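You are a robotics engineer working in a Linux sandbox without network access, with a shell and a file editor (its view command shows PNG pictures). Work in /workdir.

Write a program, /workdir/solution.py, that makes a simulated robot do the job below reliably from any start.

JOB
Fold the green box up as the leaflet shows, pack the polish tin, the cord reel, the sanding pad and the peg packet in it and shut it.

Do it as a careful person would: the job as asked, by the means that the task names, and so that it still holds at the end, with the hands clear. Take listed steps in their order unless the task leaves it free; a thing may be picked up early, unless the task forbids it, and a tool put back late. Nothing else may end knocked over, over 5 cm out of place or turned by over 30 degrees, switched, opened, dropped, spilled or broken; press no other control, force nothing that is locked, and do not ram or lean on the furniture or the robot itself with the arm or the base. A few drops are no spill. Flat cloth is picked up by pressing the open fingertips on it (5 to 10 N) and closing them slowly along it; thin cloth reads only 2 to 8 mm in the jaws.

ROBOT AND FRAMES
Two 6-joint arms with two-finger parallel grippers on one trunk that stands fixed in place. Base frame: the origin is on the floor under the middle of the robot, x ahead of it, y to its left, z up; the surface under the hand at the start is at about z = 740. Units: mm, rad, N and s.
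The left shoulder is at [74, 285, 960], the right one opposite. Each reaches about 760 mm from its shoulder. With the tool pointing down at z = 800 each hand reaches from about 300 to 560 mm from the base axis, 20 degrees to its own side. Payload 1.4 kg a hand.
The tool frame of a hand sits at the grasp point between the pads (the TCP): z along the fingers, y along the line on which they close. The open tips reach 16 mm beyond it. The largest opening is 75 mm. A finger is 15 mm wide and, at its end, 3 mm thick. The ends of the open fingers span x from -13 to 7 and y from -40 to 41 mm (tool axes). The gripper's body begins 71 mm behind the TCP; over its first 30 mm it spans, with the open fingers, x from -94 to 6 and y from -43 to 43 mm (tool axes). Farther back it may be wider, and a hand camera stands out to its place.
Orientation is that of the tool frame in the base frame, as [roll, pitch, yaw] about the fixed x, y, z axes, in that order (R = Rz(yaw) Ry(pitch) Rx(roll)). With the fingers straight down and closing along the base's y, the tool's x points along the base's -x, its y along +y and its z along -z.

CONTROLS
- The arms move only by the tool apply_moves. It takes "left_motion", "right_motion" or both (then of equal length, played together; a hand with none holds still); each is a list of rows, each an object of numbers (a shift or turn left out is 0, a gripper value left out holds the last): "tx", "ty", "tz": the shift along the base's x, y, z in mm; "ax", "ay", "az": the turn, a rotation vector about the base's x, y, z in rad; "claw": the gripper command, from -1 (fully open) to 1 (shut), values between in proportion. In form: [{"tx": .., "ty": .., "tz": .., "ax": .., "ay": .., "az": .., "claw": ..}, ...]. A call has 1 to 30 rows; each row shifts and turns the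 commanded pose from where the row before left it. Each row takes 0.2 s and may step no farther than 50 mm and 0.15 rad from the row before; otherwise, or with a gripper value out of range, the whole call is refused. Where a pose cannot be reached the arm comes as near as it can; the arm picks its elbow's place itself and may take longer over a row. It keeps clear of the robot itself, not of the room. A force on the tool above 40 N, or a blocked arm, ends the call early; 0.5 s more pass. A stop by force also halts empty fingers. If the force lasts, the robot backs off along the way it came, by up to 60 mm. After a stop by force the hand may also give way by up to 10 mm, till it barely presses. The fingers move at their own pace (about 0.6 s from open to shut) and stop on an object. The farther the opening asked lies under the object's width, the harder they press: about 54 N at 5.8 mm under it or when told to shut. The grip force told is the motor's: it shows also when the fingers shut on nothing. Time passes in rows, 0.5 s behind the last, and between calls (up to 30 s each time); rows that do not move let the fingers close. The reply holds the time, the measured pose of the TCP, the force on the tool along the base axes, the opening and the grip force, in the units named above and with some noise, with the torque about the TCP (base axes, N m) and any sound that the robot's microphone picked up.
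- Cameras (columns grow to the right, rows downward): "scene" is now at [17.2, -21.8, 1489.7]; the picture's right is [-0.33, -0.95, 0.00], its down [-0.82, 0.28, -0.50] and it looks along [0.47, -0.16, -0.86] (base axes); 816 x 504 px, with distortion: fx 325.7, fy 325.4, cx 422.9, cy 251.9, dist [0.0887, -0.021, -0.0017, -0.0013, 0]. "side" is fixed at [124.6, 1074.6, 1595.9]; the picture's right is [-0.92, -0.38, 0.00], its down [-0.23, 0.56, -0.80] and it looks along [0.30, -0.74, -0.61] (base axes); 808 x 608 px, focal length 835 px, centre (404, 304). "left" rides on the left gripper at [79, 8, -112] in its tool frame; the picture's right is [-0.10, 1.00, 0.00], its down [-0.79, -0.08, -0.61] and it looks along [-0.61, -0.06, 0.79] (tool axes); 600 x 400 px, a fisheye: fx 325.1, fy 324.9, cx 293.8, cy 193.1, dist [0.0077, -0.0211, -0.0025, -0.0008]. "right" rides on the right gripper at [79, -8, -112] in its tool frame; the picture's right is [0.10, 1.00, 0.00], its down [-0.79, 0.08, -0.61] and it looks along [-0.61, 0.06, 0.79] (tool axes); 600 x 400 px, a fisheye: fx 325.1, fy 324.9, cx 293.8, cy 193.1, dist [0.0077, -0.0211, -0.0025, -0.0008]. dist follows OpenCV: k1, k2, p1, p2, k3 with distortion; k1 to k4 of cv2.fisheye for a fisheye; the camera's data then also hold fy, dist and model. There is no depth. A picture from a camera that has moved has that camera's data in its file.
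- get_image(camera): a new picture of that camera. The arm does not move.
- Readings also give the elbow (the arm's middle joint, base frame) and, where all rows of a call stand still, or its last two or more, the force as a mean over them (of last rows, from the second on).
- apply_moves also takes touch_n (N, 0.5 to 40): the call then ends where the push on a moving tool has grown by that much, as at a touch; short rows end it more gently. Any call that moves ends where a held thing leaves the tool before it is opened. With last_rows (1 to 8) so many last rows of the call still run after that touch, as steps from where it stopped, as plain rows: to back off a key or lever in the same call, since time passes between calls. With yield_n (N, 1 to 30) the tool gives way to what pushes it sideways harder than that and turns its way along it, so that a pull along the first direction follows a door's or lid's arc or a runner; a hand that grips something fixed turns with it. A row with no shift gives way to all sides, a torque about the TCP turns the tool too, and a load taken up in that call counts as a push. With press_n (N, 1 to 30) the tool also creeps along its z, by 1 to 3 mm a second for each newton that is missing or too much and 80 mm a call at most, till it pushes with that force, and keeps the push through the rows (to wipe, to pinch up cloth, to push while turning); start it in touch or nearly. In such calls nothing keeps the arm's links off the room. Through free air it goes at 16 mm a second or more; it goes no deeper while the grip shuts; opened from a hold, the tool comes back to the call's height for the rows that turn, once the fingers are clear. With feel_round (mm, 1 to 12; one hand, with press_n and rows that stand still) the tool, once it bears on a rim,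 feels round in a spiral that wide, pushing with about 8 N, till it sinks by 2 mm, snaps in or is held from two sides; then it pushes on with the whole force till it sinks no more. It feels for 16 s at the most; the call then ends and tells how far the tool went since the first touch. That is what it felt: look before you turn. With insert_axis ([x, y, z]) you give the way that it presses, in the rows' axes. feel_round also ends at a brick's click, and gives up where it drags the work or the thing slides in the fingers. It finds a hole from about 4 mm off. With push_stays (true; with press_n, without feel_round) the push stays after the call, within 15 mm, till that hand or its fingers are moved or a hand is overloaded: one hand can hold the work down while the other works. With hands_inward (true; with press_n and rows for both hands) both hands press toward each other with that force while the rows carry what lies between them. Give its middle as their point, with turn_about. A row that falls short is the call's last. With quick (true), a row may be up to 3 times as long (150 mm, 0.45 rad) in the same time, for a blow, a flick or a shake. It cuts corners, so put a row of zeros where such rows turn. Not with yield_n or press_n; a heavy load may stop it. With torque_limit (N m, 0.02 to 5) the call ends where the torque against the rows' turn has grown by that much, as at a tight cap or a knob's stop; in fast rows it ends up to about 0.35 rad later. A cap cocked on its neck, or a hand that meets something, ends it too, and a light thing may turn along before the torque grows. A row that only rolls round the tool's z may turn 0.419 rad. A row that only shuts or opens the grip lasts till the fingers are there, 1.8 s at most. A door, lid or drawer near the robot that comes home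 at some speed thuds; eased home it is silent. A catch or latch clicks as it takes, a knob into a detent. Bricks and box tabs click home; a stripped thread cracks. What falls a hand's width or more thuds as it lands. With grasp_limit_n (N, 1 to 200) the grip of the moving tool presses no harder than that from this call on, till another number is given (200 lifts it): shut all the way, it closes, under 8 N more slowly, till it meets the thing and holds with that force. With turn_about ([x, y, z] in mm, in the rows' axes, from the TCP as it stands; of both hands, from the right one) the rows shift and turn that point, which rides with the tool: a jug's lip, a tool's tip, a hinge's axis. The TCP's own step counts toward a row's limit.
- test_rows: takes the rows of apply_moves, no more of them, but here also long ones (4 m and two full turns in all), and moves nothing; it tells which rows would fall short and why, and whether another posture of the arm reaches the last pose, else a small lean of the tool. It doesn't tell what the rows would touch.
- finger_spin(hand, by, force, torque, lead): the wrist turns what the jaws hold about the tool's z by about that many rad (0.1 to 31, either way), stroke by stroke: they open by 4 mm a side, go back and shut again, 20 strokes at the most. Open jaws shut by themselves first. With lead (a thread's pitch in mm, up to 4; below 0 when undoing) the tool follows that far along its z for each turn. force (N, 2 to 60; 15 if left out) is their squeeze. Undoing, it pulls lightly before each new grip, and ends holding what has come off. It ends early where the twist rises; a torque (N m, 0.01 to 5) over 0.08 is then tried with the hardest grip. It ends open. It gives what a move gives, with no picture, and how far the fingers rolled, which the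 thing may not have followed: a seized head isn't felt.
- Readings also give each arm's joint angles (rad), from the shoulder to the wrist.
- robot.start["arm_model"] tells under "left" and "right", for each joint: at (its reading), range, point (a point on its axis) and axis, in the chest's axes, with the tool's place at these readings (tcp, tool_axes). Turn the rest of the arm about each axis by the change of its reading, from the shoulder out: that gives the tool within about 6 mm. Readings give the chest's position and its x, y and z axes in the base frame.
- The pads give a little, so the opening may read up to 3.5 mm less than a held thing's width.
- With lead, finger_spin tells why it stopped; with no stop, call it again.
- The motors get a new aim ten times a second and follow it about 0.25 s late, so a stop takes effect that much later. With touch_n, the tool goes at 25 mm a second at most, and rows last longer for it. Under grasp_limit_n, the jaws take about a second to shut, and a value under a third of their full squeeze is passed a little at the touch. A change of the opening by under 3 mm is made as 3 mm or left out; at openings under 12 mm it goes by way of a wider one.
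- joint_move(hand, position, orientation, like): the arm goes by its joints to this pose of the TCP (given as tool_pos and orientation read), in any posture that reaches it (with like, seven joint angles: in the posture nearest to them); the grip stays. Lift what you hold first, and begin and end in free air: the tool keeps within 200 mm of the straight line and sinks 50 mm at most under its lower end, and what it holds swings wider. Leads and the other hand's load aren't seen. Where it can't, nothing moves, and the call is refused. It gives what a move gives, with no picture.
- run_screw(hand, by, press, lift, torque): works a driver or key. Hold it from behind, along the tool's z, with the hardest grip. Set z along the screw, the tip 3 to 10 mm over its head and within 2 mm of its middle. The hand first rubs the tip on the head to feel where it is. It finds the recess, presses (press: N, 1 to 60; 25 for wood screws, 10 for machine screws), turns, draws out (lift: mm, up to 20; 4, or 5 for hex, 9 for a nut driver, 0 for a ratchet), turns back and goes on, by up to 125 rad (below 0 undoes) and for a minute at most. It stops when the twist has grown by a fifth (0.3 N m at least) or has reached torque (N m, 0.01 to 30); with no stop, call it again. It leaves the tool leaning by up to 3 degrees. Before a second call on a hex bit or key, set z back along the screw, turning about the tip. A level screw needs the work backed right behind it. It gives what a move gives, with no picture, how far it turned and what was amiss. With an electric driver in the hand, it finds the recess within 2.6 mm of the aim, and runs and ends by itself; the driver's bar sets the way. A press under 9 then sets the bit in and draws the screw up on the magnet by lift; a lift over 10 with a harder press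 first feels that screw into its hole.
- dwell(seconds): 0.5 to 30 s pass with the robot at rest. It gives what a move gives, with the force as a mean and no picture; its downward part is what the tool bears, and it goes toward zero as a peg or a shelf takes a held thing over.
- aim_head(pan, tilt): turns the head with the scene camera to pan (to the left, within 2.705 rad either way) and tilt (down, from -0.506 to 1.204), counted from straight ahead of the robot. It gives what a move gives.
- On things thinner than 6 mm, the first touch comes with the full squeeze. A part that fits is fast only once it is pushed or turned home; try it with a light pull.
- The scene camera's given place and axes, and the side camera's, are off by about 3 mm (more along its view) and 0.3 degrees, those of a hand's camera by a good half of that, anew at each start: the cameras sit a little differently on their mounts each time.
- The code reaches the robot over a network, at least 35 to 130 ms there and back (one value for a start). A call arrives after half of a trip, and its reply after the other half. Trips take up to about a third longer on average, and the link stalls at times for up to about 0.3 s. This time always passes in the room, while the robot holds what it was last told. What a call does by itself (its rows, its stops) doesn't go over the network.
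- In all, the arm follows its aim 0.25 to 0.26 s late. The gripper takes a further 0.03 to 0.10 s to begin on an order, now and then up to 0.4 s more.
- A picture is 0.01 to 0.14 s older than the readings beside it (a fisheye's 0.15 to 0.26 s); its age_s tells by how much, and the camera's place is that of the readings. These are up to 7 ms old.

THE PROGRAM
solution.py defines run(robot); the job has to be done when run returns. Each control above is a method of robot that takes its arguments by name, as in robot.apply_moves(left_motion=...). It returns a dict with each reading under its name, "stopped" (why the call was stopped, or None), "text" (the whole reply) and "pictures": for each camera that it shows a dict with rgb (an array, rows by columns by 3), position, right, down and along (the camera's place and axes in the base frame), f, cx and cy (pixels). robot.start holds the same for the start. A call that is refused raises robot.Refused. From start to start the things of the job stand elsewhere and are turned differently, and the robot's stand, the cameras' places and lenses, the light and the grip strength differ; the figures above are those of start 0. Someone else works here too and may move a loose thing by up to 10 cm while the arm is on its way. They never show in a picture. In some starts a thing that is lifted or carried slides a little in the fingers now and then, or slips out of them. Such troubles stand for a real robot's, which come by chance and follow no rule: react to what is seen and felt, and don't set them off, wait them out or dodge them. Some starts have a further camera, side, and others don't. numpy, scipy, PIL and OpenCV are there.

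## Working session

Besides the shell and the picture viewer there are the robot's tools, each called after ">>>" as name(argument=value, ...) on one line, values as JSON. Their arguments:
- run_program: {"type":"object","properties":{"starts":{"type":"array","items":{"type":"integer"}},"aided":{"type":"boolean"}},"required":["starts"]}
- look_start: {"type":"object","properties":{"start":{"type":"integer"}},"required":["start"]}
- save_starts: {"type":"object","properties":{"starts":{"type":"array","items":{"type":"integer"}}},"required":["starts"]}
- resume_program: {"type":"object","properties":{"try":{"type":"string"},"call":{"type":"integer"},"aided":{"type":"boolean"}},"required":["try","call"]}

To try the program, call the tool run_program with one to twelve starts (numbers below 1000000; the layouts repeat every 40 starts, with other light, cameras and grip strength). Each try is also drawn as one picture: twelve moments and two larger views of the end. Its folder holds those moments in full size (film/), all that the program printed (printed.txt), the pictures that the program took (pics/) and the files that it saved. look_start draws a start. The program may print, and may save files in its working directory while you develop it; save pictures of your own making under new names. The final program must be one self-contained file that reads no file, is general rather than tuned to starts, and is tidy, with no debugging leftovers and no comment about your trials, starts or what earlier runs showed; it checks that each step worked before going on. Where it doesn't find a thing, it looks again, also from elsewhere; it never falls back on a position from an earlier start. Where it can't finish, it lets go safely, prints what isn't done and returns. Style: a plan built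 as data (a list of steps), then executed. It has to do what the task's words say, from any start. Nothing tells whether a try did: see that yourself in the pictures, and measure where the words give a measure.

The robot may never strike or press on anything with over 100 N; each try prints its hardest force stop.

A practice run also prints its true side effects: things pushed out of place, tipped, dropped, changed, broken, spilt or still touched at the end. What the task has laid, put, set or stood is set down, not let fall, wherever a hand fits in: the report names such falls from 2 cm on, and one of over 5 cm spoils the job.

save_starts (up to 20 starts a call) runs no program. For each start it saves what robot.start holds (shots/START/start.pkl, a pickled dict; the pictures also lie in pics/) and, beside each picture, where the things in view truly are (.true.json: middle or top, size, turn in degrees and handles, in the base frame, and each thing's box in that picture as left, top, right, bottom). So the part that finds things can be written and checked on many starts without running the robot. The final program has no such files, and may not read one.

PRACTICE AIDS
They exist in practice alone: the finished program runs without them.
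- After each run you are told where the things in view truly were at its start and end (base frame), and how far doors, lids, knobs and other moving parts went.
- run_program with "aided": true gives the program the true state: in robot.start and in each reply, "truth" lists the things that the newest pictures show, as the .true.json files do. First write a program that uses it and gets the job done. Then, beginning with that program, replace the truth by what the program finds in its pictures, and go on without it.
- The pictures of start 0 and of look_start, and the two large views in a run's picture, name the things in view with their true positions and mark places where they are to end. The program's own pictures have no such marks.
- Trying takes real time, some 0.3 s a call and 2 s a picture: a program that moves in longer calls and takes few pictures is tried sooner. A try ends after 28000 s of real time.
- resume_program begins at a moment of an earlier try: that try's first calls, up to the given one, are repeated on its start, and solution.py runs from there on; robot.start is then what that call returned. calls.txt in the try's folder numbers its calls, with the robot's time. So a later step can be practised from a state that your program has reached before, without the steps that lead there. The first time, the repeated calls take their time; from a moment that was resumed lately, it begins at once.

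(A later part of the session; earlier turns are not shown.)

```bash
cd /workdir; cat src/p5.py
```

```text
# ---------------------------------------------------------------- ways of folding

class Crease:
    """Keys in the plane square to a crease: x runs from the crease over the panel that stays, and z up."""

    def __init__(self, box, u, v, yaw, spin, pitch=0):
        self.frame, self.spin, self.pitch = box.frame @ flat(u, v, yaw), wrap(spin - yaw), pitch
        self.plane = self.frame[:3, :3] @ np.diag([1., 0, 1]) @ self.frame[:3, :3].T

    def key(self, point, tilt, opening, finger=1, push=(0, 0), pitch=0, toe=0, **more):
        """A key for the fingertip that is the farther along x (finger 1) or the other (-1); tilt points the hand along x."""
        R = lean(0, tilt, self.spin + toe * np.sign(self.spin)) @ ry(-self.pitch - pitch)
        more.setdefault('tip', (-3, finger * np.sign(R[0, 1]) * opening / 2, 16))
        return Key(self.frame, (point[0], 0, point[1]), R, opening, (push[0], 0, push[1]), **more)

    def peg(self, outer, inner, **more):
        """A key that puts the two fingertips at two points."""
        dx, dz = np.subtract(inner, outer)
        return self.key(outer, np.degrees(np.arctan2(dz, dx)), np.hypot(dx, dz), -1, **more)

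    def suit(self, rig, hand, inset):
        """Lean the hand along the crease as little as lets it raise a flap there; gives the keys that ask most of the arm."""
        def hardest(pitch):
            self.pitch = pitch
            return [self.key((x, z), -roll, opening, push=(0, -press)) for x, z, roll, opening, press in
                    ((inset, 100, 0, 75, 0), (inset, 3, 24, 75, 20), (inset, 3, 0, 75, 22), (0, 4, 30, 3, 8))]

        return hardest(max((5, 10, 16, 22, 28), key=lambda pitch: rig.ease(hand, *hardest(pitch)) - 0.3 * pitch))

    def centre_on(self, rig, hand):
        """Shift the plane's origin to the card that the hand has pinched."""
        x, y, _ = at(inv(self.frame) @ rig.tool(hand), TIP)
        self.frame = self.frame @ flat(x, y)


def stand_by(rig, *hands):
    """Take hands to the ends of the box, from where their cameras see it."""
    for hand in hands:
        rig.lift(hand)
        spin = 0.85 * INWARD[hand]
        key = Key(BENCH, (rig.box['x'] - 40, rig.box['y'] + (390 if hand == LEFT else -310), 130), lean(spin, 10, spin), 75)
        if norm(key.p - rig.last[hand].p) > 15:
            rig.go(hand, key, key.but(rows=2), step=40)


def inspect(rig, *scans):
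    stand_by(rig, *HANDS)
    rig.track(*HANDS, scans=scans)


def hold_down(rig, hand, v):
    """Pin the box to the bench with the fingertips."""
    key = Key(rig.box.frame, (0, v, 3), facing(hand, 35), 20, tip=HEEL)
    rig.hover(hand, key, 85)
    rig.go(hand, key.over(10), key.but(rows=2), key.but(push=vec(0, 0, -15), rows=3))


def hold_side(rig, hand, su, angle, v):
    """Pinch a standing side, hold it at an angle and press it on the bench; gives the keys that let it go."""
    grip, frame = Grip(hand, su, v), rig.box.frame
    grip.take(rig)
    rig.go(hand, grip.key(frame, push=15, rows=3), grip.key(frame, 3, angle, 15, rows=4))
    return [grip.key(frame, push=15, rows=2), grip.key(frame, rows=3), grip.key(frame, 40, rows=4), grip.key(frame, 40).back(120)]


def pinch_up(rig, hand, crease, length, inset, top=25):
    """Raise a flat flap: one fingertip pins the card inside the crease, the other works the flap up from its edge.

    By turns the hand rolls up with the edge caught on the finger's low corner, which gives the flap a set,
    and rocks while the fingers shut.
    """
    def key(roll, opening, press, side=0, x=inset, toe=7, **more):
        return crease.key((x, 3), -roll, opening, push=(side, -press), toe=toe, **more)

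    def land(roll, toe):
        low = key(roll, wide, 0, toe=toe, rows=2)
        rig.go(hand, low.over(40), low.over(8), low, key(roll, wide, load, toe=toe, rows=4), retries=0)

    def prise():
        land(dip, 7)
        rolls = [key(roll, wide - 10 - 0.15 * roll, load - roll / 9, rows=2, grip=True) for roll in (*np.linspace(0.5, top, 4)[1:], top)]
        rig.go(hand, key(dip, wide - 3, load, 3, rows=3, grip=True), key(0.5, wide - 9, load, 3, rows=6, grip=True), *rolls,
               rolls[-1].but(grip=False, opening=wide, rows=1), key(top, wide, 6, rows=2), grasp_limit_n=16, retries=0)

    def rock(squeeze, turns):
        land(-2, 0)
        rig.go(hand, key(-2, wide - 9, load, 3, toe=0, rows=5, grip=True), grasp_limit_n=squeeze, retries=0)
        spans = [rig.opening(hand)]
        while spans[-1] > inset + 7 and (len(spans) <= turns or spans[-4] - spans[-1] > 5) and \
                rig.miss(hand, key(-2, spans[-1], 0, toe=0)) @ crease.frame[:3, 0] < inset + 3:
            rig.go(hand, key(-2, spans[-1] - 4, load, 2, toe=0, pitch=13 * (-1) ** len(spans), rows=4, grip=True), retries=0)
            spans.append(rig.opening(hand))
        for press, pitch in ((12, 0), (5, 10), (5, -10)):
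            if 4.5 < rig.opening(hand) < inset + 14:
                rig.go(hand, key(0, 3, press + 2, x=0, toe=0, pitch=pitch, rows=6, grip=True),
                       key(0, 3, press - 2, x=0, toe=0, rows=3, grip=True), grasp_limit_n=22, retries=0)

    wide, dip, load = min(75, length + inset + 8), (-2.8, -2, -3.5)[rig.retry % 3], 19
    crease.suit(rig, hand, inset)
    rig.hover(hand, key(dip, wide, 0), 75)
    for rocking in (None, (13, 6), None, (15, 8), None, (16, 8), None, (18, 8)):
        try:
            rock(*rocking) if rocking else prise()
        except Stopped:
            load = max(load - 1.5, 14.5)
        span = rig.opening(hand)
        if 1.2 < span < 14:
            return crease.centre_on(rig, hand)
        loose = rig.last[hand].but(grip=False, opening=min(span + 12, wide), push=vec(0, 0, -5), rows=3)
        rig.go(hand, loose, loose.over(25, rows=2), key(dip, wide, 0).over(45, rows=3), grasp_limit_n=200)
        if span < inset + 14:
            break
    raise Trouble('the flap has not come up')


def break_crease(rig, hand, crease, roll):
    """Bend a pinched flap beyond upright, so that it keeps standing."""
    rig.go(hand, crease.key((0, 3), 0, 14, push=(0, -8), rows=4), crease.key((0, 3), 0, 2.8, push=(0, -8), rows=4, grip=True), grasp_limit_n=200)
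    rig.go(hand, crease.key((0, 4), -roll, 2.8, push=(0, -8), rows=6, grip=True))
    rig.wait(3)
    rig.go(hand, crease.key((0, 4), 0, 2.8, push=(0, -5), rows=4, grip=True))


def raise_flap(rig, name, place, length, inset):
    """Make a flap stand up on its own; place gives its crease, as for Crease."""
    def angle():
        crease = Crease(rig.box, *place)
        rig.go(LEFT, crease.suit(rig, LEFT, inset)[0].but(rows=3), step=40)
        rig.track(LEFT, scans=[{name: (0, 100)}] if rig.retry or rig.box[name] else [])
        return rig.box[name]

    rig.park(RIGHT)
    if angle() < 54:
        crease = Crease(rig.box, *place)
        pinch_up(rig, LEFT, crease, length, inset)
        break_crease(rig, LEFT, crease, 30)
        rig.go(LEFT, crease.key((0, 3), 0, 40, push=(0, -3), rows=4), crease.key((0, 75), 0, 40))
        rig.expect({name: 65})
        if angle() < 35:
            raise Trouble(f'the {name} is not up')


def sweep(rig, hand, crease, tilt, radius, rest, top, presses=(), brace=0):
    """Push a standing flap far over with the shut fingers, since it springs back by over a third."""
    def key(angle, force=0, off=4.5, **more):
        normal = vec(sin(angle), cos(angle))
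        point = vec(-radius * cos(angle), HALF + radius * sin(angle)) - off * normal
        return crease.key((point[0], max(point[1], 7)), brace * ramp(angle, 70, 130), 0, push=force * normal, pitch=tilt, **more)

    def spring(angle):
        return max(0, 220 * np.radians(angle - max(60, 0.58 * angle)) / radius)

    def reached():
        x, _, z = at(inv(crease.frame) @ rig.tool(hand), TIP)
        return np.degrees(np.arctan2(z - HALF, -x) + 4.5 / np.hypot(x, z))

    rest = min(rest, 66)
    start = crease.key((-(radius + 10) * cos(rest) - 18, (radius + 10) * sin(rest) - 9), 0, 0, pitch=tilt)
    rig.hover(hand, start, 95)
    rig.go(hand, start)
    angle, bias = 90, rig.servo(hand, [key(90, 3)], mask=crease.plane, gain=1, step=8)
    for _ in range(7):
        *angles, angle = np.linspace(angle, min(reached() + 24, top), 5)[1:]
        bias = rig.servo(hand, [key(a, spring(a)) for a in (*angles, angle)], bias, passes=1, mask=crease.plane, gain=1, step=8)
        if reached() > top - 9:
            break
    for angle, force in presses:
        pressing = key(angle, force, rows=4).but(bias * (1, 1, 0))
        with suppress(Stopped):
            rig.go(hand, pressing, pressing, step=8, retries=0)
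    rig.wait(3)
    rig.go(hand, *[key(a, 0.4 * spring(a)) for a in np.linspace(angle - 8, 58, 6)], key(58).over(95), step=12)


def swing_ear(rig, hand, name, su, sv, top):
    """Push an ear of a held side in, far enough that it springs back to square."""
    def key(angle, off=7, force=0):
        T = rig.box.but({SIDE[su]: 86, name: angle}).panels()[name]
        point = at(inv(rig.box.frame) @ T, (su * 103.5, sv * 123.3, -off))
        return Key(rig.box.frame, point, facing(hand, 35), 0).but(push=T[:3, 2] * (force, force, 0))

    reached, bias = max(-80, min(rig.box[name] - 36, 60)), 0
    rig.hover(hand, key(reached), 100)
    rig.go(hand, key(reached))
    for angle in (a for a in (40, 100, top - 20, top) if a > reached):
        keys = [key(a, force=1.5) for a in np.linspace(reached, angle, 6)[1:]]
        bias, reached = rig.servo(hand, keys, bias, passes=1 + (angle == top), step=10), angle
    rig.wait(4)
    rig.go(hand, key(120), key(95, 9), key(75, 12), key(75, 12).over(100), step=15)


# ---------------------------------------------------------------- the leaflet's steps

def side_crease(su, v, spin):
    return su * 86.5, v, 90 + 90 * su, spin


def side_to_raise(rig, pitch):
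    """The flat side that the left hand can best raise where the blank lies now, leaning no more than given, and its crease."""
    choices = []
    for su, v, spin in product([su for su in SIDE if su not in standing(rig)], (40, 0, -40), (-90, 90)):
        crease, (x, y, _) = Crease(rig.box, *side_crease(su, v, spin)), at(rig.box.frame, (su * 148, v, 0))
        keys = crease.suit(rig, LEFT, 20)
        ease = rig.ease(LEFT, *keys)
        if ease > 3 and crease.pitch <= pitch and x > rig.bench.edge(y) and all(rig.fits(LEFT, key, 0) for key in keys):
            choices.append((0.3 * crease.pitch - ease + 4 * su + 0.02 * v * np.sign(spin), su, side_crease(su, v, spin), keys))
    choices.sort(key=lambda choice: choice[0])
    return next(((su, place) for _, su, place, keys in choices if rig.allowed(LEFT, *keys, margin=8)), (None, None))


def raise_sides(rig, count):
    """Raise so many of the sides: the first where the blank lies, so that the box can be towed by it."""
    for y, pitch in ((0, 10), (70, 16), (130, 16), (180, 22), (180, 28))[min(rig.retry, 2):]:
        if len(standing(rig)) < count:
            if standing(rig):
                place_box(rig, 157 if FAR in standing(rig) else 60, WORK_Y + y)
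            rig.park(RIGHT)
            su, place = side_to_raise(rig, pitch if standing(rig) else pitch + 12)
            if place:
                raise_flap(rig, SIDE[su], place, 48, 20)
            elif not standing(rig):
                nudge_blank(rig)
    if len(standing(rig)) < count:
        raise Trouble('a side is out of reach')


def set_side(rig, su):
    name, ears = SIDE[su], (FRONT_EAR[su], BACK_EAR[su])
    if rig.retry:
        inspect(rig, {name: (0, 105)})
        raise_sides(rig, 2)
    for harder in (0, 3):
        place_box(rig)
        hold_down(rig, LEFT, 58)
        rig.track(RIGHT)
        sweep(rig, RIGHT, Crease(rig.box, *side_crease(su, -28, INWARD[RIGHT])), 30, 36, rig.box[name], 132,
              ((142, 10), (150, 16), (155, 22 + harder)), 18 * (su == FAR))
        rig.expect({name: 94, **dict.fromkeys(ears, -42)})
        inspect(rig, {name: (60, 105)}, *[{ear: (-60, 10)} for ear in ears])
        if rig.box[name] > 86:
            return
    raise Trouble(f'the {name} does not stay upright')


def fold_ear(rig, su, sv):
    name, top, least = (BACK_EAR[su], 165, 88) if sv > 0 else (FRONT_EAR[su], 154, 76)
    hand, holder = (LEFT, RIGHT) if sv > 0 else (RIGHT, LEFT)
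    for further in (0, 6):
        place_box(rig)
        release = hold_side(rig, holder, su, 85, -55 if sv > 0 else 35)
        rig.track(hand)
        swing_ear(rig, hand, name, su, sv, top + further)
        stand_by(rig, hand)
        rig.go(holder, *release)
        rig.expect({SIDE[su]: 90, name: least + 8})
        inspect(rig, {name: (-60, 115)})
        if rig.box[name] > least:
            return
    raise Trouble(f'the {name} does not stay in')


def raise_front(rig):
    """Crease the inner wall, and draw the front wall up by it."""
    def key(angle, roll, force=0):
        x, z = 48.1 * vec(-cos(angle), sin(angle)) + 6.8 * vec(-cos(angle + 10), sin(angle + 10))
        return front.key((x + HALF, z + 3.4), -roll, 2.8, push=(force * sin(angle), force * cos(angle)), rows=3, grip=True)

    if rig.box['front wall'] < 18:
        place_box(rig)
        inner = Crease(rig.box, 0, -141.4, 90, 0)
        pinch_up(rig, RIGHT, inner, 47, 21, 29)
        break_crease(rig, RIGHT, inner, 35)
        rig.expect({'inner wall': 84, 'wall top': 6})
        rig.track(LEFT)
        release = hold_side(rig, LEFT, NEAR, 90, 35)
        rig.track()
        front = Crease(rig.box, 0, -86.5, 90, 0)
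        rig.go(RIGHT, key(20, 0, 3), key(40, 5, 3), key(60, 12, 3), key(75, 18, 3))
        rig.wait(2)
        rig.go(RIGHT, key(60, 12), key(40, 8), front.key((-26, 39), -8, 30, rows=3), front.key((-16, 105), -8, 30))
        stand_by(rig, RIGHT)
        rig.go(LEFT, *release)
        rig.expect({'front wall': 36, 'inner wall': 56})
        inspect(rig, {'front wall': (0, 70)}, {'inner wall': (0, 90)})
    if rig.box['front wall'] < 18 or rig.box['inner wall'] < 30:
        raise Trouble('the front wall is not up')


def roll_front(rig):
    """Stand the front wall against the ears and roll the inner wall over them, with the fingers as a peg."""
    place_box(rig)
    release = hold_side(rig, LEFT, NEAR, 90, 35)
    rig.track(RIGHT)
    front = Crease(rig.box, 5, -86.5, 90, 0)
    across = np.eye(3) - np.outer(front.frame[:3, 0], front.frame[:3, 0])
    rig.hover(RIGHT, front.key((-95, 20), 55, 46, -1), 100)
    rig.go(RIGHT, front.key((-85, 20), 55, 46, -1), front.key((-45, 24), 55, 46, -1))
    bias = rig.servo(RIGHT, [front.key((-1, 30), 55, 46, -1, (5, 0))], mask=across, step=8)
    for height, inner, push, pitch in ((30, (30, 56), (5, -3), 5), (28, (32, 42), (4, -4), 12),
                                       (24, (28, 30), (3, -4), 20), (22, (19, 22), (2, -4), 28)):
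        bias = rig.servo(RIGHT, [front.peg((-1, height), inner, push=push, pitch=pitch)], bias, mask=across, limit=10, step=8)
    rig.go(RIGHT, front.key((-1, 20), 0, 9, -1, (0, -8), 28, rows=5, grip=True), grasp_limit_n=20)
    front.centre_on(rig, RIGHT)
    if rig.opening(RIGHT) > 14:
        rig.go(RIGHT, *[front.key((0, 20), 0, 10, pitch=pitch, tip=TIP, rows=4, grip=True) for pitch in (28, 28, 18, 28, 18, 28)], grasp_limit_n=200)
    rig.go(RIGHT, front.key((0, 20), 0, 10, push=(0, -4), pitch=28, tip=TIP, rows=3, grip=True))
    rig.go(LEFT, *release)
    rig.expect({'front wall': 91, 'wall top': 57, 'inner wall': 122, FRONT_EAR[NEAR]: 90, FRONT_EAR[FAR]: 90})
    if not 6 < rig.opening(RIGHT) < 24:
        raise Trouble('the inner wall has not rolled over')
    return front


def lock_front(rig):
    """With the fingertips on the floor as a stop for the inner wall, press on the wall's top till the tabs click."""
    def stop(v, z, push=(0, 0, 0), **more):
        return Key(rig.box.frame, (-25, v, z), lean(-90, 46), 9, push, **more)

    def press(x, tilt):
        def key(z, force=0, rows=4):
            return front.key((x, z), tilt, 0, push=(0.1 * force, -force), rows=rows)

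        bias = rig.servo(RIGHT, [key(62)], passes=1, mask=LEVEL, gain=1)
        rig.go(RIGHT, key(60, rows=2).but(bias), key(54, 6).but(bias))
        if rig.miss(RIGHT, key(54))[2] < 8:
            rig.go(RIGHT, *[key(z, force).but(bias) for z, force in ((53, 12), (52, 20), (51, 27), (51, 27))])
        rig.go(RIGHT, key(54, rows=5).but(bias), key(62))

    front, heard = roll_front(rig), len(rig.sounds)
    rig.track()
    rig.go(LEFT, stop(110, 120), stop(40, 90), stop(-52, 25), step=30)
    rig.sync(LEFT)
    rig.go(LEFT, stop(-63, 16), stop(-72, 16, (0, -3, 0), rows=4), stop(-72, 8, (0, -3, -4), rows=3), stop(-72, 8, (0, -3, -15), rows=3))
    front.centre_on(rig, RIGHT)
    rig.go(RIGHT, *[front.key((0, z), 0, 28, pitch=28, tip=TIP, rows=rows) for z, rows in ((20, 4), (70, 1))], grasp_limit_n=200)
    front.spin -= 55
    rig.hover(RIGHT, front.key((2, 72), 4, 0), 72)
    for x, opening in ((2, 14), (3, 18), (1, 22), (2, 26)):
        if len(rig.sounds) < heard + 2:
            rig.go(LEFT, rig.last[LEFT].but(opening=opening))
            press(x, 4)
    rig.go(RIGHT, front.key((-15, 90), 6, 0))
    rig.go(LEFT, stop(-66, 12, rows=4), stop(-40, 40), stop(0, 100))
    if len(rig.sounds) < heard + 2:
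        rig.expect({'front wall': 52, 'wall top': 35, 'inner wall': 71})
        raise Trouble('the tabs have not clicked')
    stand_by(rig, LEFT)
    rig.hover(RIGHT, front.key((3, 70), -8, 0), 70)
    press(3, -8)
    rig.expect({'front wall': 90, 'wall top': 90, 'inner wall': 90})
    inspect(rig, {'front wall': (30, 95)})
    if rig.box['front wall'] < 80:
        raise Trouble('the front wall does not stay upright')


def wing_crease(su, v):
    return su * 82, v, 90 + 90 * su, INWARD[LEFT]


def raise_lid_flap(rig, name, place):
    if rig.box[name] < 35:
        place_box(rig, 146 if name == WING[NEAR] else SUPPORT)
    raise_flap(rig, name, place, 40, 24)


def set_wing(rig, su):
    name = WING[su]
    for top in (168, 174):
        place_box(rig)
        hold_down(rig, RIGHT, 152)
        rig.track(LEFT)
        sweep(rig, LEFT, Crease(rig.box, *wing_crease(su, 250)), 25, 30, rig.box[name], top)
        rig.expect({name: 95})
        inspect(rig, {name: (60, 115)})
        if rig.box[name] > 87:
            return
    raise Trouble(f'the {name} does not stay upright')


# ---------------------------------------------------------------- packing and shutting

PLACES = {'cord reel': (41, -32), 'sanding pad': (33, 40), 'peg packet': (-28, -34), 'polish tin': (-38, 38)}


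def misplaced(rig, name):
    """Whether a thing lies so far off its place that it would hinder its neighbours or the lid's wings."""
    x, y, yaw = rig.things[name]
    u, v = at(inv(rig.box.frame), (x, y, TABLE))[:2] - PLACES[name]
    return abs(u) > 7 or abs(v) > 11 or not is_round(name) and abs(wrap(yaw - rig.box['yaw'], 180)) > 14


def pack(rig, name):
    """Set a thing down in its place in the box; take it anew if it has come to lie there in any other way."""
    carried = 0
    for _ in range(6):
        rig.park(*HANDS)
        rig.track()
        find_things(rig)
        if name not in rig.things:
            raise Trouble(f'the {name} is not found')
        if carried and not misplaced(rig, name):
            return
        grasp = close_in(rig, name, [rig.box.frame @ pose(np.eye(3), (*PLACES[name], 2 * HALF))], (20, 26, 15))
        if carried and not misplaced(rig, name) or in_box(rig, rig.things[name]) and (carried > 1 or not grasp):
            return
        if grasp:
            carry(rig, name, grasp, 72)
            carried += 1
        else:
            set_aside(rig, name, [rig.box.frame])
    raise Trouble(f'the {name} cannot be taken')


def on_lid(wall, lid, length, off=0):
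    """A point of the lid in the back crease's plane, for the slopes of the back wall and the lid."""
    return vec(-48 * cos(wall) - length * cos(lid) - off * sin(lid), HALF + 48 * sin(wall) + length * sin(lid) - off * cos(lid))


def find_lid(rig, *hands):
    """Look how the back wall and the lid stand; gives where the lid ends, in the back crease's plane."""
    stand_by(rig, *hands)
    rig.track(*HANDS, scans=[{'back wall': (0, 90), 'lid': (0, 95)}, {'tuck': (20, 100)}])
    return on_lid(rig.box['back wall'], rig.box['back wall'] + rig.box['lid'], 163)


def raise_lid(rig, end):
    """Draw the lid and the back wall up by the tuck, so that a hand can get behind them."""
    def key(angle, tilt, opening=3, depth=8, dx=0, **more):
        point = (on_lid(angle, angle, 163) if angle else end) + depth * vec(sin(tilt), cos(tilt)) + (dx, 0)
        return back.key(point, -tilt, opening, tip=(3, 0, 16), **more)

    back = Crease(rig.box, 15, 86.5, -90, 0, 38)
    rig.hover(LEFT, key(0, 0, 44, dx=-8), 90 + end[1])
    rig.go(LEFT, key(0, 0, 44, dx=-6), key(0, 0, 14, dx=-2, rows=3), key(0, 0, rows=5, grip=True), grasp_limit_n=200)
    if not 1 < rig.opening(LEFT) < 5:
        raise Trouble('the tuck is not in the fingers')
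    angles = [angle for angle in (10, 20, 30, 40, 50, 60, 70, 78) if 211 * sin(angle) > end[1]]
    rig.go(LEFT, *[key(angle, max(0, 0.88 * angle - 30), grip=True) for angle in angles], step=15)
    rig.wait(2)
    rig.go(LEFT, key(65, 30, grip=True), key(55, 22, grip=True), key(45, 15, grip=True), key(45, 15, 40, rows=4), key(45, 15, 40, 60), step=15)
    rig.go(LEFT, back.key((-250, 230), 0, 60))
    rig.expect({'back wall': 24})


def push_lid_over(rig):
    """From behind, push the back wall upright and the lid over the box; gives the means to hold the lid at a slope."""
    def key(wall, lid, length, tilt, opening, force, **more):
        return back.key(on_lid(wall, lid, length, 3), tilt, opening, push=(force * sin(lid), force * cos(lid)), **more)

    def peg(slope):
        """One fingertip keeps the back wall upright while the other bears on the lid."""
        return back.peg((-4, 32), on_lid(90, slope, 55, 1.5), push=(spring * sin(slope), spring * cos(slope)), rows=3)

    back, spring = Crease(rig.box, 0, 86.5, -90, 0), np.clip(2.5 - rig.box['lid'] / 27, 0.5, 2.5)
    rig.go(LEFT, back.key((-280, 120), 58, 0, pitch=25), back.key((-255, 42), 58, 0, pitch=25), step=30)
    rig.sync(LEFT)
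    rig.go(LEFT, back.key((-170, 42), 58, 0))
    slopes = ((38, 40), (45, 50), (61, 65), (68, 75), (78, 85), (85, 95))
    rig.go(LEFT, *[key(wall, lid, 145, 58, 0, 0.5) for wall, lid in slopes], step=15)
    rig.go(LEFT, key(88, 95, 90, 55, 0, 1), key(90, 95, 55, 55, 0, 1.5), key(90, 95, 55, 55, 60, 1.5, rows=5), step=15)
    rig.go(LEFT, *[key(90, lid, 55, 55, 60, spring, rows=3) for lid in (110, 125)], peg(138), step=8)
    return peg


def tuck_in(rig, peg):
    """Bring the lid to where its tuck hangs just over the front wall, then press the tuck back and down behind that."""
    def key(x, z, push=(0, 0), opening=30, rows=3):
        return back.key((x, z), -58, opening, push=push, rows=rows)

    slope, back = 152 - 3 * min(rig.retry, 3), Crease(rig.box, 0, 86.5, -90, 0)
    rig.go(LEFT, peg(slope - 6), peg(slope), step=8)
    rig.expect({'back wall': 91, 'lid': 65})
    rig.go(RIGHT, back.key((190, 25), -50, 0), key(225, 70, rows=1))
    for _ in range(6):
        rig.go(RIGHT, key(215, 135, rows=1))
        rig.track(RIGHT, scans=[{'lid': (40, 95)}, {'tuck': (20, 100)}])
        back, excess = Crease(rig.box, 0, 86.5, -90, 0), rig.box['back wall'] + rig.box['lid'] - 155
        if abs(excess) > 4:
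            slope -= np.clip(excess, -6, 8)
            rig.go(LEFT, peg(slope))
            continue
        edge = on_lid(90, 155 + excess, 163)
        rig.go(RIGHT, key(*edge + (39, 5), opening=36))
        rig.sync(RIGHT)
        rig.go(RIGHT, key(*edge + (22, -15), opening=36), key(*edge + (15, -22), (-2, -1), 36),
               key(157, edge[1] - 34, (-5, -1)), key(159, 70, (-5, -1)), step=8)
        if rig.miss(RIGHT, rig.last[RIGHT])[2] > -9:
            rig.go(RIGHT, key(160.5, 56, (-5, -1)), key(160, 56, (-3, -3), 23, 4), key(161, 56, (-2, -4), 16, 4), step=8)
            # The hand turns upright about the fingertip on the lid, which so cannot rise again.
            return rig.go(RIGHT, *[back.key((x, z), tilt, opening, -1, (0, -2), rows=4)
                                   for x, z, tilt, opening in ((151, 68, -42, 16), (150, 68, -25, 18), (148, 66, -3, 22))])
        rig.go(RIGHT, key(175, 100))
    raise Trouble('the tuck will not go in')


def press_lid(rig, height):
    """From a height, press the lid's front edge down till it lies flush; gives whether it has gone down."""
    def flush(z, force=0):
        return back.key((169.5, z), -3, 22, push=(0, -force), rows=4)

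    back = Crease(rig.box, 0, 86.5, -90, 0)
    bias = rig.servo(RIGHT, [flush(height)], mask=LEVEL, limit=8)
    rig.go(RIGHT, flush(62, 2).but(bias), flush(58, 5).but(bias), step=8)
    if rig.miss(RIGHT, flush(51))[2] > -20:
        rig.go(RIGHT, flush(53, 6).but(bias), flush(51, 12).but(bias), step=8)
        rig.wait(2)
    down = rig.miss(RIGHT, flush(51))[2] > -9
    rig.go(RIGHT, flush(53 if down else 80).but(bias), flush(120))
    return down


def shut_lid(rig):
    end = find_lid(rig, *HANDS) if rig.retry else on_lid(0, 0, 163)
    if end[0] > 150:
        down = press_lid(rig, 110)
    else:
        back = Crease(rig.box, 0, 86.5, -90, 0)
        rig.hover(RIGHT, back.key((200, 25), -50, 0), 80)
        rig.go(RIGHT, back.key((190, 25), -50, 0), back.key((176, 25), -50, 0, rows=3))
        for _ in range(2):
            if end[1] < 62:
                raise_lid(rig, end)
                end = find_lid(rig, LEFT)
        if end[1] < 62:
            raise Trouble('the lid does not stay up')
        tuck_in(rig, push_lid_over(rig))
        down = press_lid(rig, 64)
        hold = rig.last[LEFT].but(push=np.zeros(3), rows=1)
        rig.go(LEFT, *[hold.but(back.frame[:3, :3] @ step) for step in ((-20, 0, 20), (-50, 0, 70))])
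    rig.expect({'back wall': 88, 'lid': 92, 'tuck': 88} if down else {'back wall': 48, 'lid': 48})
    length, height = find_lid(rig, *HANDS)
    if not down or length < 150 or height > 66:
        raise Trouble('the lid is not shut')
```

>>> run_program(starts=[])

```text
refused: 1 to 12 whole numbers below 1000000
```

```bash
cd /workdir; cat src/p3.py src/p9.py; tail -3 solution.py | cut -c1-300; cat src/dev.py
```

```text
# ---------------------------------------------------------------- the robot

class Key:
    """A place in some frame for a point of the hand, with the hand's turn, its opening and its push."""

    def __init__(self, frame, p, R, opening=None, push=(0, 0, 0), tip=TIP, rows=1, grip=False):
        self.p, self.R, self.push = at(frame, p), frame[:3, :3] @ R, frame[:3, :3] @ push
        self.opening, self.tip, self.rows, self.grip = opening, vec(*tip), rows, grip

    @property
    def pose(self):
        return pose(self.R, self.p - self.R @ self.tip)

    def but(self, shift=0, **changes):
        key = copy.copy(self)
        vars(key).update(changes, p=self.p + shift)
        return key

    def back(self, length):
        """The key drawn back along the fingers, with no push."""
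        return self.but(-length * self.R[:, 2], push=np.zeros(3), rows=1)

    def over(self, height, **changes):
        """The same key at a height above the bench, with no push."""
        return self.but(vec(0, 0, TABLE + height - self.p[2]), **{'push': np.zeros(3), 'rows': 1, **changes})


class Stopped(Trouble):
    """The robot has ended a move early."""


def row_between(start, end):
    return dict(zip(('tx', 'ty', 'tz', 'ax', 'ay', 'az'), (apart(end, start) / (1, 1, 1, 200, 200, 200)).tolist()))


class Rig:
    """The robot, with what is known of its errors, of the bench and of the things on it."""

    def __init__(self, robot):
        self.robot, self.reading = robot, dict(robot.start)
        self.arms = {hand: Arm(hand, inv(self.read(hand)) @ camera_pose(robot.start['pictures'][hand])) for hand in HANDS}
        self.command = {hand: self.read(hand) for hand in HANDS}
        self.jaws = {hand: self.opening(hand) for hand in HANDS}
        self.last = {hand: Key(self.read(hand), (0, 0, 0), np.eye(3), tip=(0, 0, 0)) for hand in HANDS}
        self.head_error, self.sightings, self.placements, self.colours = np.zeros(6), [], [], {}
        self.box, self.bench, self.things, self.sounds, self.retry = Box(x=400, y=100), None, {}, [], 0

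    def call(self, control, **arguments):
        reply = getattr(self.robot, control)(**arguments)
        self.reading.update(reply)
        self.sounds += re.findall(r'click', reply['text'])
        return reply

    def wait(self, seconds):
        self.call('dwell', seconds=seconds)

    def read(self, hand):
        return pose(Rotation.from_euler('xyz', self.reading[hand + '_orientation']).as_matrix(), self.reading[hand + '_tool_pos'])

    def opening(self, hand):
        return self.reading[hand + '_opening']

    def tool(self, hand):
        return self.arms[hand].tool(backward(hand, self.read(hand)))

    def miss(self, hand, key):
        """How far the hand's point is short of the key."""
        return key.p - at(self.tool(hand), key.tip)

    # ------------------------------------------------------------ moving

    def aim(self, hand, key):
        """The joint angles to ask for: the soft joints give the push when they are held back from them."""
        q = self.arms[hand].joints(key.pose)
        T, points, axes = forward(hand, q)
        return np.clip(q + np.cross(axes, at(T, key.tip) - points) @ key.push / 1000 / STIFFNESS, LOW, HIGH)

    def path(self, hand, start, key, count):
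        """Poses from start to the key: the tool turns as the joints would take it, and goes round the trunk on long ways."""
        q0, q1, poses = backward(hand, start), self.aim(hand, key), [start]
        a, b = start[:3, 3], forward(hand, q1)[0][:3, 3]
        for t in np.linspace(0, 1, count + 1)[1:]:
            p = a + t * (b - a)
            if norm(b - a) > 200:
                p[:2] *= max(1, min(380, norm(a[:2]) + t * (norm(b[:2]) - norm(a[:2]))) / norm(p[:2]))
            T = pose(forward(hand, q0 + t * (q1 - q0))[0][:3, :3], p)
            poses.append(forward(hand, np.clip(backward(hand, T), LOW, HIGH))[0])
        return poses

    def rows(self, hand, key, step):
        """The rows that take a hand to a key, each with the pose that it starts from."""
        count, size = key.rows, 1
        while size >= 1:
            count = int(np.ceil(count * size))
            poses = self.path(hand, self.command[hand], key, count)
            size = 0.999 * max(max(norm(d[:3]) / step, norm(d[3:]) / 24) for d in map(apart, poses[1:], poses))
        rows = list(map(row_between, poses, poses[1:]))
        if key.grip or key.opening is not None:
            openings = np.zeros(count) if key.grip else np.linspace(self.jaws[hand], key.opening, count + 1)[1:]
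            for row, opening in zip(rows, openings):
                row['claw'] = float(np.clip(1 - opening / 37.5, -1, 1))
            self.jaws[hand] = openings[-1]
        self.command[hand], self.last[hand] = poses[-1], key
        return zip(rows, poses)

    def go(self, hand, *keys, step=20, retries=2, **options):
        """Take a hand through the keys. After a stop, try the rest again; a place just out of reach is passed over."""
        if self.last[hand].grip:
            self.jaws[hand] = self.opening(hand)
        plan = [(row, start, index) for index, key in enumerate(keys) for row, start in self.rows(hand, key, step)]
        for first in range(0, len(plan), 30):
            part = plan[first:first + 30]
            reply = self.call('apply_moves', **{hand + '_motion': [row for row, _, _ in part]}, **options)
            stop, short = reply['stopped'], re.search(r'out of reach.*', reply['text'])
            if stop or short:
                number = re.search(r'row (\d+)', stop or short.group())
                _, self.command[hand], index = part[min(int(number.group(1)), len(part)) - 1 if number else 0]
                gap, rest = norm(self.miss(hand, keys[index])), keys[index + (not stop):]
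                self.jaws[hand], self.last[hand] = self.opening(hand), self.here(hand, keys[index])
                if stop:
                    retries -= 0.25 if self.is_harmless(stop) else 1
                    self.take_up()
                if retries <= -1:
                    raise Stopped(stop)
                if not stop and gap > 12:
                    raise Trouble('a place is out of reach')
                return self.go(hand, *rest, step=step, retries=retries, **options)

    def is_harmless(self, stop):
        """Whether a stop tells only that card has slid out from between fingers that were not gripping it."""
        return 'left the tool' in stop and not any(self.last[hand].grip for hand in HANDS if hand + ' hand' in stop)

    def take_up(self):
        """A stop leaves both hands slack where they are: a hand that was holding something down presses again."""
        self.sync(*HANDS)
        for hand in HANDS:
            if self.last[hand].push.any():
                self.go(hand, self.last[hand], retries=0)

    def here(self, hand, key):
        """The key, moved to where the hand has got to."""
        return key.but(-self.miss(hand, key), R=self.tool(hand)[:3, :3], push=np.zeros(3), opening=None, rows=4)

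    def sync(self, *hands):
        """In free air: count further moves from where the hands have got to, which takes out their sag."""
        for hand in hands:
            self.command[hand] = self.read(hand)

    def hover(self, hand, key, height, **changes):
        """Bring the empty hand over a key, with the fingers set for it."""
        self.go(hand, key.over(height, **changes), step=40, grasp_limit_n=200)
        if abs(self.opening(hand) - self.jaws[hand]) > 6:
            self.wait(1)
        self.sync(hand)

    def lift(self, hand, height=110):
        """Ease the push off and go straight up."""
        key = self.last[hand].but(push=np.zeros(3), opening=None, grip=False, rows=3)
        if key.p[2] < TABLE + height:
            self.go(hand, key.but(vec(0, 0, 4)), key.over(height), step=25)

    def park(self, *hands):
        for hand in hands:
            self.lift(hand)
            key = Key(BENCH, (280, 1.4 * SHOULDER[hand][1], 170), lean(0, 10), 75)
            if norm(key.p - self.last[hand].p) > 1:
                self.go(hand, key, step=45)
                self.sync(hand)

    def servo(self, hand, keys, bias=0, passes=2, mask=1, limit=25, gain=0.9, **options):
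        """Go through the keys, shifted by a bias that grows by what the hand falls short of the last."""
        for _ in range(passes):
            self.go(hand, *[key.but(bias) for key in keys], **options)
            keys, miss = keys[-1:], self.miss(hand, keys[-1])
            miss = mask @ miss if np.ndim(mask) else miss
            bias = np.clip(bias + gain * miss, -limit, limit)
            if norm(miss) < 2:
                break
        return bias

    def ease(self, hand, *keys):
        """The least room that the keys leave the joints; more than 16 degrees is no better."""
        return min(16, *[room(self.aim(hand, key)) for key in keys])

    def fits(self, hand, key, margin=6):
        """Whether the arm reaches the key and keeps off the big things on the bench there."""
        q = self.arms[hand].joints(key.pose)
        if room(q) < margin:
            return False
        balls = self.arms[hand].balls(q, 75)
        return (self.bench.clearance(balls) > balls[:, 3] - 0.35 * (balls[:, 2] - TABLE)).all()

    def allowed(self, hand, *keys, margin=0):
        """Whether the robot itself finds nothing in the way of these keys, were they nearer to it by the margin."""
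        poses = [self.command[hand]]
        for key in keys:
            poses += self.path(hand, poses[-1], key.but(vec(-margin, 0, 0)), 2)[1:]
        return 'short by' not in self.call('test_rows', **{hand + '_motion': list(map(row_between, poses, poses[1:]))})['text']

    # ------------------------------------------------------------ looking

    def camera(self, name, given):
        """Where a camera truly is, from the place that the robot gives for it."""
        if name == 'scene':
            return nudged(given, self.head_error)
        return self.arms[name].camera(backward(name, given @ inv(self.arms[name].mount)))

    def look(self, name):
        picture = self.call('get_image', camera=name)['pictures'][name]
        balls = [arm.balls(backward(hand, self.read(hand)), self.opening(hand))[:-3 if hand == name else None]
                 for hand, arm in self.arms.items()]
        return View(picture, self.camera(name, camera_pose(picture)), np.concatenate(balls))

    def sight(self, name, view, rough=False):
        """Note where a camera was in relation to the box, for the calibration."""
        view.T = self.camera(name, camera_pose(view.picture))
        T, information, share = fit_camera(view, self.box, rough)
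        if share < 0.6:
            return False
        weights = inv(np.linalg.cholesky(0.5 * inv(information) + 0.09 * np.eye(6)))
        self.sightings.append((name, camera_pose(view.picture), len(self.placements) - 1, T, weights))
        self.colours.setdefault(name, []).extend(bench_colours(view, self.box)[::10])
        return True

    def adjust(self):
        """Fit the arms' and the head's errors, and the box's places, to all the sightings."""
        def residuals(x):
            self.arms[LEFT].error, self.arms[RIGHT].error, self.head_error = x[:15], x[15:30], x[30:36]
            moves = [box.frame @ flat(*d) @ inv(box.frame) for box, d in zip(self.placements, x[36:].reshape(-1, 3))]
            return np.concatenate([weights @ apart(self.camera(name, given), moves[i] @ T)
                                   for name, given, i, T, weights in self.sightings])
        x = np.r_[self.arms[LEFT].error, self.arms[RIGHT].error, self.head_error, np.zeros(3 * len(self.placements))]
        spread = np.r_[Arm.SPREAD, Arm.SPREAD, [4] * 3, [1.3] * 3, [8, 8, 2] * len(self.placements)]
        for scale in (20, 2):
            x, _ = settle(residuals, x, spread, scale)
        residuals(x)
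        box = self.placements[-1]
        (px, py, _), yaw = at(box.frame, (*x[-3:-1], 0)), box['yaw'] + x[-1]
        return box.but({'x': px, 'y': py, 'yaw': yaw})

    def colour(self, name):
        return np.median(self.colours[name], 0)

    def track(self, *hands, scans=()):
        """Bring the box up to date: its place and its folds; scans name folds to be sought anew, and between which angles."""
        views = [self.look(name) for name in ('scene', *hands)]
        box, share = self.follow(views, self.box)
        if share < 0.5:
            found = self.follow(views, search_box(views[0], self.box, self.box['yaw'] + np.arange(-60, 61, 6))[1])
            if found[1] > max(0.55, share):
                box, share = found
        for ranges in scans:
            box = scan_folds(views, box, ranges)
        if scans:
            box, share = self.follow(views, box)
        if share < 0.35:
            raise Trouble('the box is not seen')
        self.box = box

    @staticmethod
    def follow(views, box):
        spread = {'x': 10, 'y': 10, 'yaw': 4, **{name: 3 for name in NAMES if box[name]}}
        box, _, share = fit_box(views, box, spread)
        return box, share

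    def expect(self, folds):
        self.box = self.box.but(folds)

    def spot(self, name, camera, view, x, y):
        """Look for a thing on the bench within x and y; gives its place, or None."""
        top = Map(view, x, y, THINGS[name][2], 2)
        free = (top.points[..., 0] > self.bench.edge(top.points[..., 1]) - 20) & (self.bench.clearance(top.points) > -10)
        signs = [(2 * like * free - 1) * top.shown for like in likeness(name, top, self.colour(camera), self.box)]
        score, *place = search_thing(name, top, *signs)
        return vec(*place) if score > LEAST_FIT[name] else None


# ---------------------------------------------------------------- the plan

PLAN = [
    ('find the blank', survey),
    ('calibrate roughly', calibrate, 6),
    ('clear the way', clear_way),
    ('raise one side', raise_sides, 1),
    ('tow the blank to its place', place_box),
    ('calibrate', calibrate, 10),
    ('raise the other side', raise_sides, 2),
    ('set the far side upright', set_side, FAR),
    ('set the near side upright', set_side, NEAR),
    ('fold the far back ear in', fold_ear, FAR, 1),
    ('fold the near back ear in', fold_ear, NEAR, 1),
    ('fold the far front ear in', fold_ear, FAR, -1),
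    ('fold the near front ear in', fold_ear, NEAR, -1),
    ('raise the front wall', raise_front),
    ('roll the inner wall over and lock it', lock_front),
    ('raise the near wing', raise_lid_flap, WING[NEAR], wing_crease(NEAR, 230)),
    ('raise the far wing', raise_lid_flap, WING[FAR], wing_crease(FAR, 230)),
    ('raise the tuck', raise_lid_flap, 'tuck', (0, 297.5, -90, 0)),
    ('set the far wing upright', set_wing, FAR),
    ('set the near wing upright', set_wing, NEAR),
    *[(f'pack the {name}', pack, name) for name in PLACES],
    ('shut the lid', shut_lid),
    ('take the hands away', lambda rig: rig.park(*HANDS)),
]
TRIES = 7


def let_go(rig):
    """Set down or open whatever the hands hold, gently, and take them away."""
    for hand in HANDS:
        key = rig.here(hand, rig.last[hand])
        with suppress(Trouble):
            if key.grip and rig.opening(hand) > 25:
                rig.go(hand, key.over(8), touch_n=6, retries=0)
                key = rig.here(hand, key)
        with suppress(Trouble):
            key = key.but(grip=False, opening=min(rig.opening(hand) + 14 * key.grip, 75))
            rig.go(hand, key, key.back(max(0, TABLE + 75 - key.p[2])))
    for hand in HANDS * 2:
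        with suppress(Trouble):
            rig.park(hand)


def attempt(rig, step, *arguments):
    """Carry out a step; after a trouble, free the hands, look and try again. Gives the trouble that stays, if any."""
    trouble = None
    for rig.retry in range(TRIES):
        try:
            if trouble:
                let_go(rig)
                if rig.bench:
                    with suppress(Trouble):
                        rig.track()
            return step(rig, *arguments)
        except (Trouble, rig.robot.Refused) as error:
            trouble = error
    return trouble


def run(robot):
    rig = Rig(robot)
    for number, (title, *step) in enumerate(PLAN):
        trouble = attempt(rig, *step)
        if trouble:
            attempt(rig, let_go)
            print(f'Stopped: {trouble}. Not done:', '; '.join(title for title, *_ in PLAN[number:]))
            return
    print('The box is folded, packed and shut.')
    P('END', f"t={rig.reading['time']:.0f} real={time.time()-D['t0']:.0f}")
STATES = []
STATES.append('eJy0vXc8l9//P26HUImGCkWRloaocK7Os6iUBhmlQnb2JpWVKFSS0kSUMsoKGcfee++9RySzku8zT6N3Pl5d/W5+54+ez67rup/zeDzO/fE4j8e5rufFmuohGRk52a92zZ3XmfyQ++SHrvsJRkpnamNDE2ONySN06oaqqrqcynrmk/+l0lXSUXX//agzzWVVXWNDVfcL7rzimLnXZJfiGB/Z1JdbvJNfVJ2pjDQtp65Snb5q5gst2dRVlBZKZu7iZFPNmcpYU9vYXYLMmV5NT8/4krGe/


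# ================================================================ DEV ONLY
import pickle, base64, zlib, time, traceback
np.set_printoptions(precision=1, suppress=True, linewidth=220, formatter={'float': lambda x: f'{x:.1f}', 'int': str})
D = dict(n=0, truth={}, t0=time.time())
KNOWN = ('time:', 'left_', 'right_', 'chest', 'head pan', 'left joints allow', 'right joints allow', 'taken', 'stops so far')
OLD = {'near': 'left', 'far': 'right'}
def P(*a):
    with open('out.txt', 'a') as f: print(f"[{D['n']}]", *a, file=f)
def tname(n):
    if n == 'tuck': return 'lid flap'
    w = n.split(); return ' '.join([OLD.get(w[0], w[0])] + w[1:]).replace('wing', 'lid wing')
def short(n): return {'front wall': 'FW', 'back wall': 'BW', 'inner wall': 'IW', 'wall top': 'WT'}.get(n) or (''.join(w[0] for w in n.split()) if ' ' in n else n[:3])
def true_box():
    t = D['truth']; b = t.get('green box')
    if not b: return None
    return Box(x=b['centre'][0], y=b['centre'][1], yaw=b['yaw'], **{n: t[tname(n)]['now'] for n in NAMES[1:] if 'now' in t.get(tname(n), {})})
def tstr(rig):
    t = true_box()
    if not t: return ' '.join(f"{short(n)}={rig.box[n]:.0f}" for n in ['x', 'y', 'yaw'] + NAMES if rig.box[n])
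    b = rig.box
    return f"at {t['x']:.0f},{t['y']:.0f},{t['yaw']:.0f} err {b['x']-t['x']:.1f},{b['y']-t['y']:.1f},{wrap(b['yaw']-t['yaw']):.1f} " + ' '.join(
        f"{short(n)}={t[n]:.0f}" + (f"({b[n]-t[n]:+.0f})" if abs(b[n] - t[n]) > 4 else '') for n in NAMES[1:] if changed(n, t[n]) or abs(b[n] - t[n]) > 4)
def changed(n, v, k='shown'):
    s = D.setdefault(k, {})
    if abs(s.get(n, 0) - v) > 2.5: s[n] = v; return True
_call = Rig.call
def call(self, control, **k):
    D['n'] += 1; r = _call(self, control, **k)
    for t in r.get('truth') or []: D['truth'][t['name'].replace('green box ', '')] = t
    for l in r['text'].split('\n'):
        if l and not any(l.startswith(x) for x in KNOWN) and (control != 'test_rows' or DEV.get('tests')): P('  TEXT', l.replace('; the commanded pose is now the measured one', '').replace(', approached as far as the arm can', '')[:150])
    if control == 'apply_moves':
        with open('moves.txt', 'a') as f:
            for h in HANDS:
                if h + '_motion' in k or self.last[h].push.any():
                    key, R = self.last[h], self.box.frame[:3, :3]
                    if h + '_motion' not in k and not DEV.get('holder'): continue
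                    tool = R.T @ self.arms[h].tool(backward(h, self.read(h)))[:3, :3] @ key.R.T @ R
                    lag = np.degrees(backward(h, self.command[h]) - backward(h, self.read(h)))
                    print(f"[{D['n']}]", h[0].upper() if h + '_motion' in k else h[0], len(k.get(h + '_motion', ())), 'at', at(inv(self.box.frame), key.p).round().astype(int), 'miss', self.miss(h, key) @ R, 'ang', np.degrees(unrot(tool)), 'push', (key.push @ R).round().astype(int),
                          'F', (np.array(r[h + '_wrist_force']) @ R).round().astype(int), 'lag', int(np.abs(lag[3:]).max()), round(norm((self.command[h] - self.read(h))[:3, 3])), 'o', self.opening(h), 'STOP' if r['stopped'] else '', file=f)
        if D.get('step') and any(w in D['step'] for w in DEV.get('peek', ())):
            D['n'] += 1; p = _call(self, 'get_image', camera=DEV.get('cam', 'scene'))
            for t in p.get('truth') or []: D['truth'][t['name'].replace('green box ', '')] = t
            t = true_box()
            with open('moves.txt', 'a') as f: f.seek(f.tell() - 1); f.truncate(); print(' |', f"{t['x']:.0f},{t['y']:.0f},{t['yaw']:.0f}", *[f"{short(n)}={t[n]:.0f}" for n in NAMES[1:] if changed(n, t[n], 'peeked')], *[f"{t[n]:.1f}" for n in DEV.get('show', ())], file=f)
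    return r
Rig.call = call
_go0 = Rig.go
def go0(self, hand, *keys, **k):
    if DEV.get('split') and any(w in D['step'] for w in DEV.get('peek', ())):
        for key in keys: _go0(self, hand, key, **k)
    else: _go0(self, hand, *keys, **k)
Rig.go = go0
_look = Rig.look
def look(self, name):
    v = _look(self, name)
    if DEV.get('save'):
        pic = dict(v.picture); pic['rgb'] = None
        pickle.dump(dict(picture=pic, T=v.T, balls=np.array([(*at(v.T, c), r) for c, r in v.balls]), box=dict(self.box), true=dict(true_box() or {}), truth={k: D['truth'].get(k) for k in THINGS},
                         colour=self.colour(name) if name in self.colours else None, step=D.get('step')), open(f"v{D['n']:04d}_{name}.pkl", 'wb'))
    return v
Rig.look = look
_track = Rig.track
def track(self, *a, **k):
    try: r = _track(self, *a, **k)
    except Trouble:
        P('  LOST', tstr(self))
        if not DEV.get('cheat'): raise
        r = None; self.box = true_box()
    P('  track', ''.join(x[0] for x in a), tstr(self), f"sh={D.get('share', 0):.2f}"); t = true_box()
    if DEV.get('cheat') and t:
        if np.hypot(t['x'] - self.box['x'], t['y'] - self.box['y']) > 9: self.box = self.box.but({n: t[n] for n in ('x', 'y', 'yaw')}); P('  CHEAT place')
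        self.box = self.box.but({n: t[n] if abs(t[n]) > 3 else 0 for n in NAMES[1:] if abs(t[n] - self.box[n]) > 5})
    return r
_follow = Rig.follow
def follow(*a, **k):
    r = _follow(*a, **k); D['share'] = r[1]; return r
Rig.follow = staticmethod(follow)
Rig.track = track
_spot = Rig.spot
def spot(self, name, camera, *a):
    r = _spot(self, name, camera, *a); t = D['truth'].get(name)
    if r is None: P('  spot', name, camera, 'NONE')
    elif t:
        e = r - (*t['centre'][:2], t['yaw']); e[2] = 0 if is_round(name) else wrap(e[2], 180)
        if camera != 'scene' or np.abs(e).max() > 6: P('  spot', name, camera, r, 'err', e)
    return r
Rig.spot = spot
def traced(f):
    def g(rig, *a, **k):
        P(' ', f.__name__, *[round(x) if isinstance(x, float) else x for x in a if isinstance(x, (str, int, float))])
        try: return f(rig, *a, **k)
        except Trouble as e: raise
    return g
def state(rig): return {k: v for k, v in vars(rig).items() if k not in ('robot', 'reading')}
class U(pickle.Unpickler):
    def find_class(self, m, n): return globals()[n] if n in ('Arm', 'Box', 'Key', 'Bench') else super().find_class(m, n)
def plain(o):
    if isinstance(o, Box): return ('@Box', dict(o))
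    if isinstance(o, (Arm, Key, Bench)): return ('@' + type(o).__name__, plain(vars(o)))
    if isinstance(o, dict): return {k: plain(v) for k, v in o.items()}
    if isinstance(o, list): return [plain(v) for v in o]
    return o
def unplain(o):
    if isinstance(o, tuple) and len(o) == 2 and isinstance(o[0], str) and o[0].startswith('@'):
        if o[0] == '@Box': return Box(o[1])
        x = object.__new__(globals()[o[0][1:]]); vars(x).update(unplain(o[1])); return x
    if isinstance(o, dict): return {k: unplain(v) for k, v in o.items()}
    if isinstance(o, list): return [unplain(v) for v in o]
    return o
def run(robot):
    if 'STATES' in globals():
        st = min((pickle.loads(zlib.decompress(base64.b64decode(x))) for x in STATES), key=lambda st: abs(st['reading']['time'] - robot.start['time'])); D.update(st['D']); D['t0'] = time.time()
        rig = object.__new__(Rig); vars(rig).update(unplain(st['rig'])); rig.robot = robot; rig.reading = {**st['reading'], **robot.start}; first = st['number']
    else:
        rig = Rig(robot); first = 0
    globals()['TRIES'] = DEV.get('tries', 1)
    for n in DEV.get('trace', ()): globals()[n] = traced(globals()[n])
    for number, (title, step, *a) in enumerate(PLAN):
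        if number < first: continue
        open(f's{number:02d}_{D["n"]}.txt', 'wb').write(base64.b64encode(zlib.compress(pickle.dumps(dict(D=D, rig=plain(state(rig)), number=number,
             reading={k: v for k, v in rig.reading.items() if k not in ('pictures', 'truth')})))))
        if number > DEV.get('last', 99) or number >= first + DEV.get('only', 99): break
        P(f"=== {number} {title} t={rig.reading['time']:.0f} real={time.time()-D['t0']:.0f}"); D['step'] = title
        def logged(rig, *a):
            try: return step(rig, *a)
            except (Trouble, robot.Refused) as e: P('  TROUBLE', str(e)[:70]); raise
        try: trouble = attempt(rig, logged, *a)
        except Exception: P('CRASH', traceback.format_exc()[-900:]); return
        if step is calibrate:
            P('  cal', len(rig.sightings), *[rig.arms[h].error for h in HANDS], rig.head_error)
        if step is survey: P('  edge', rig.bench.line, tstr(rig))
        if trouble: P('FAILED', title, trouble); return
    P('END', f"t={rig.reading['time']:.0f} real={time.time()-D['t0']:.0f}")
```

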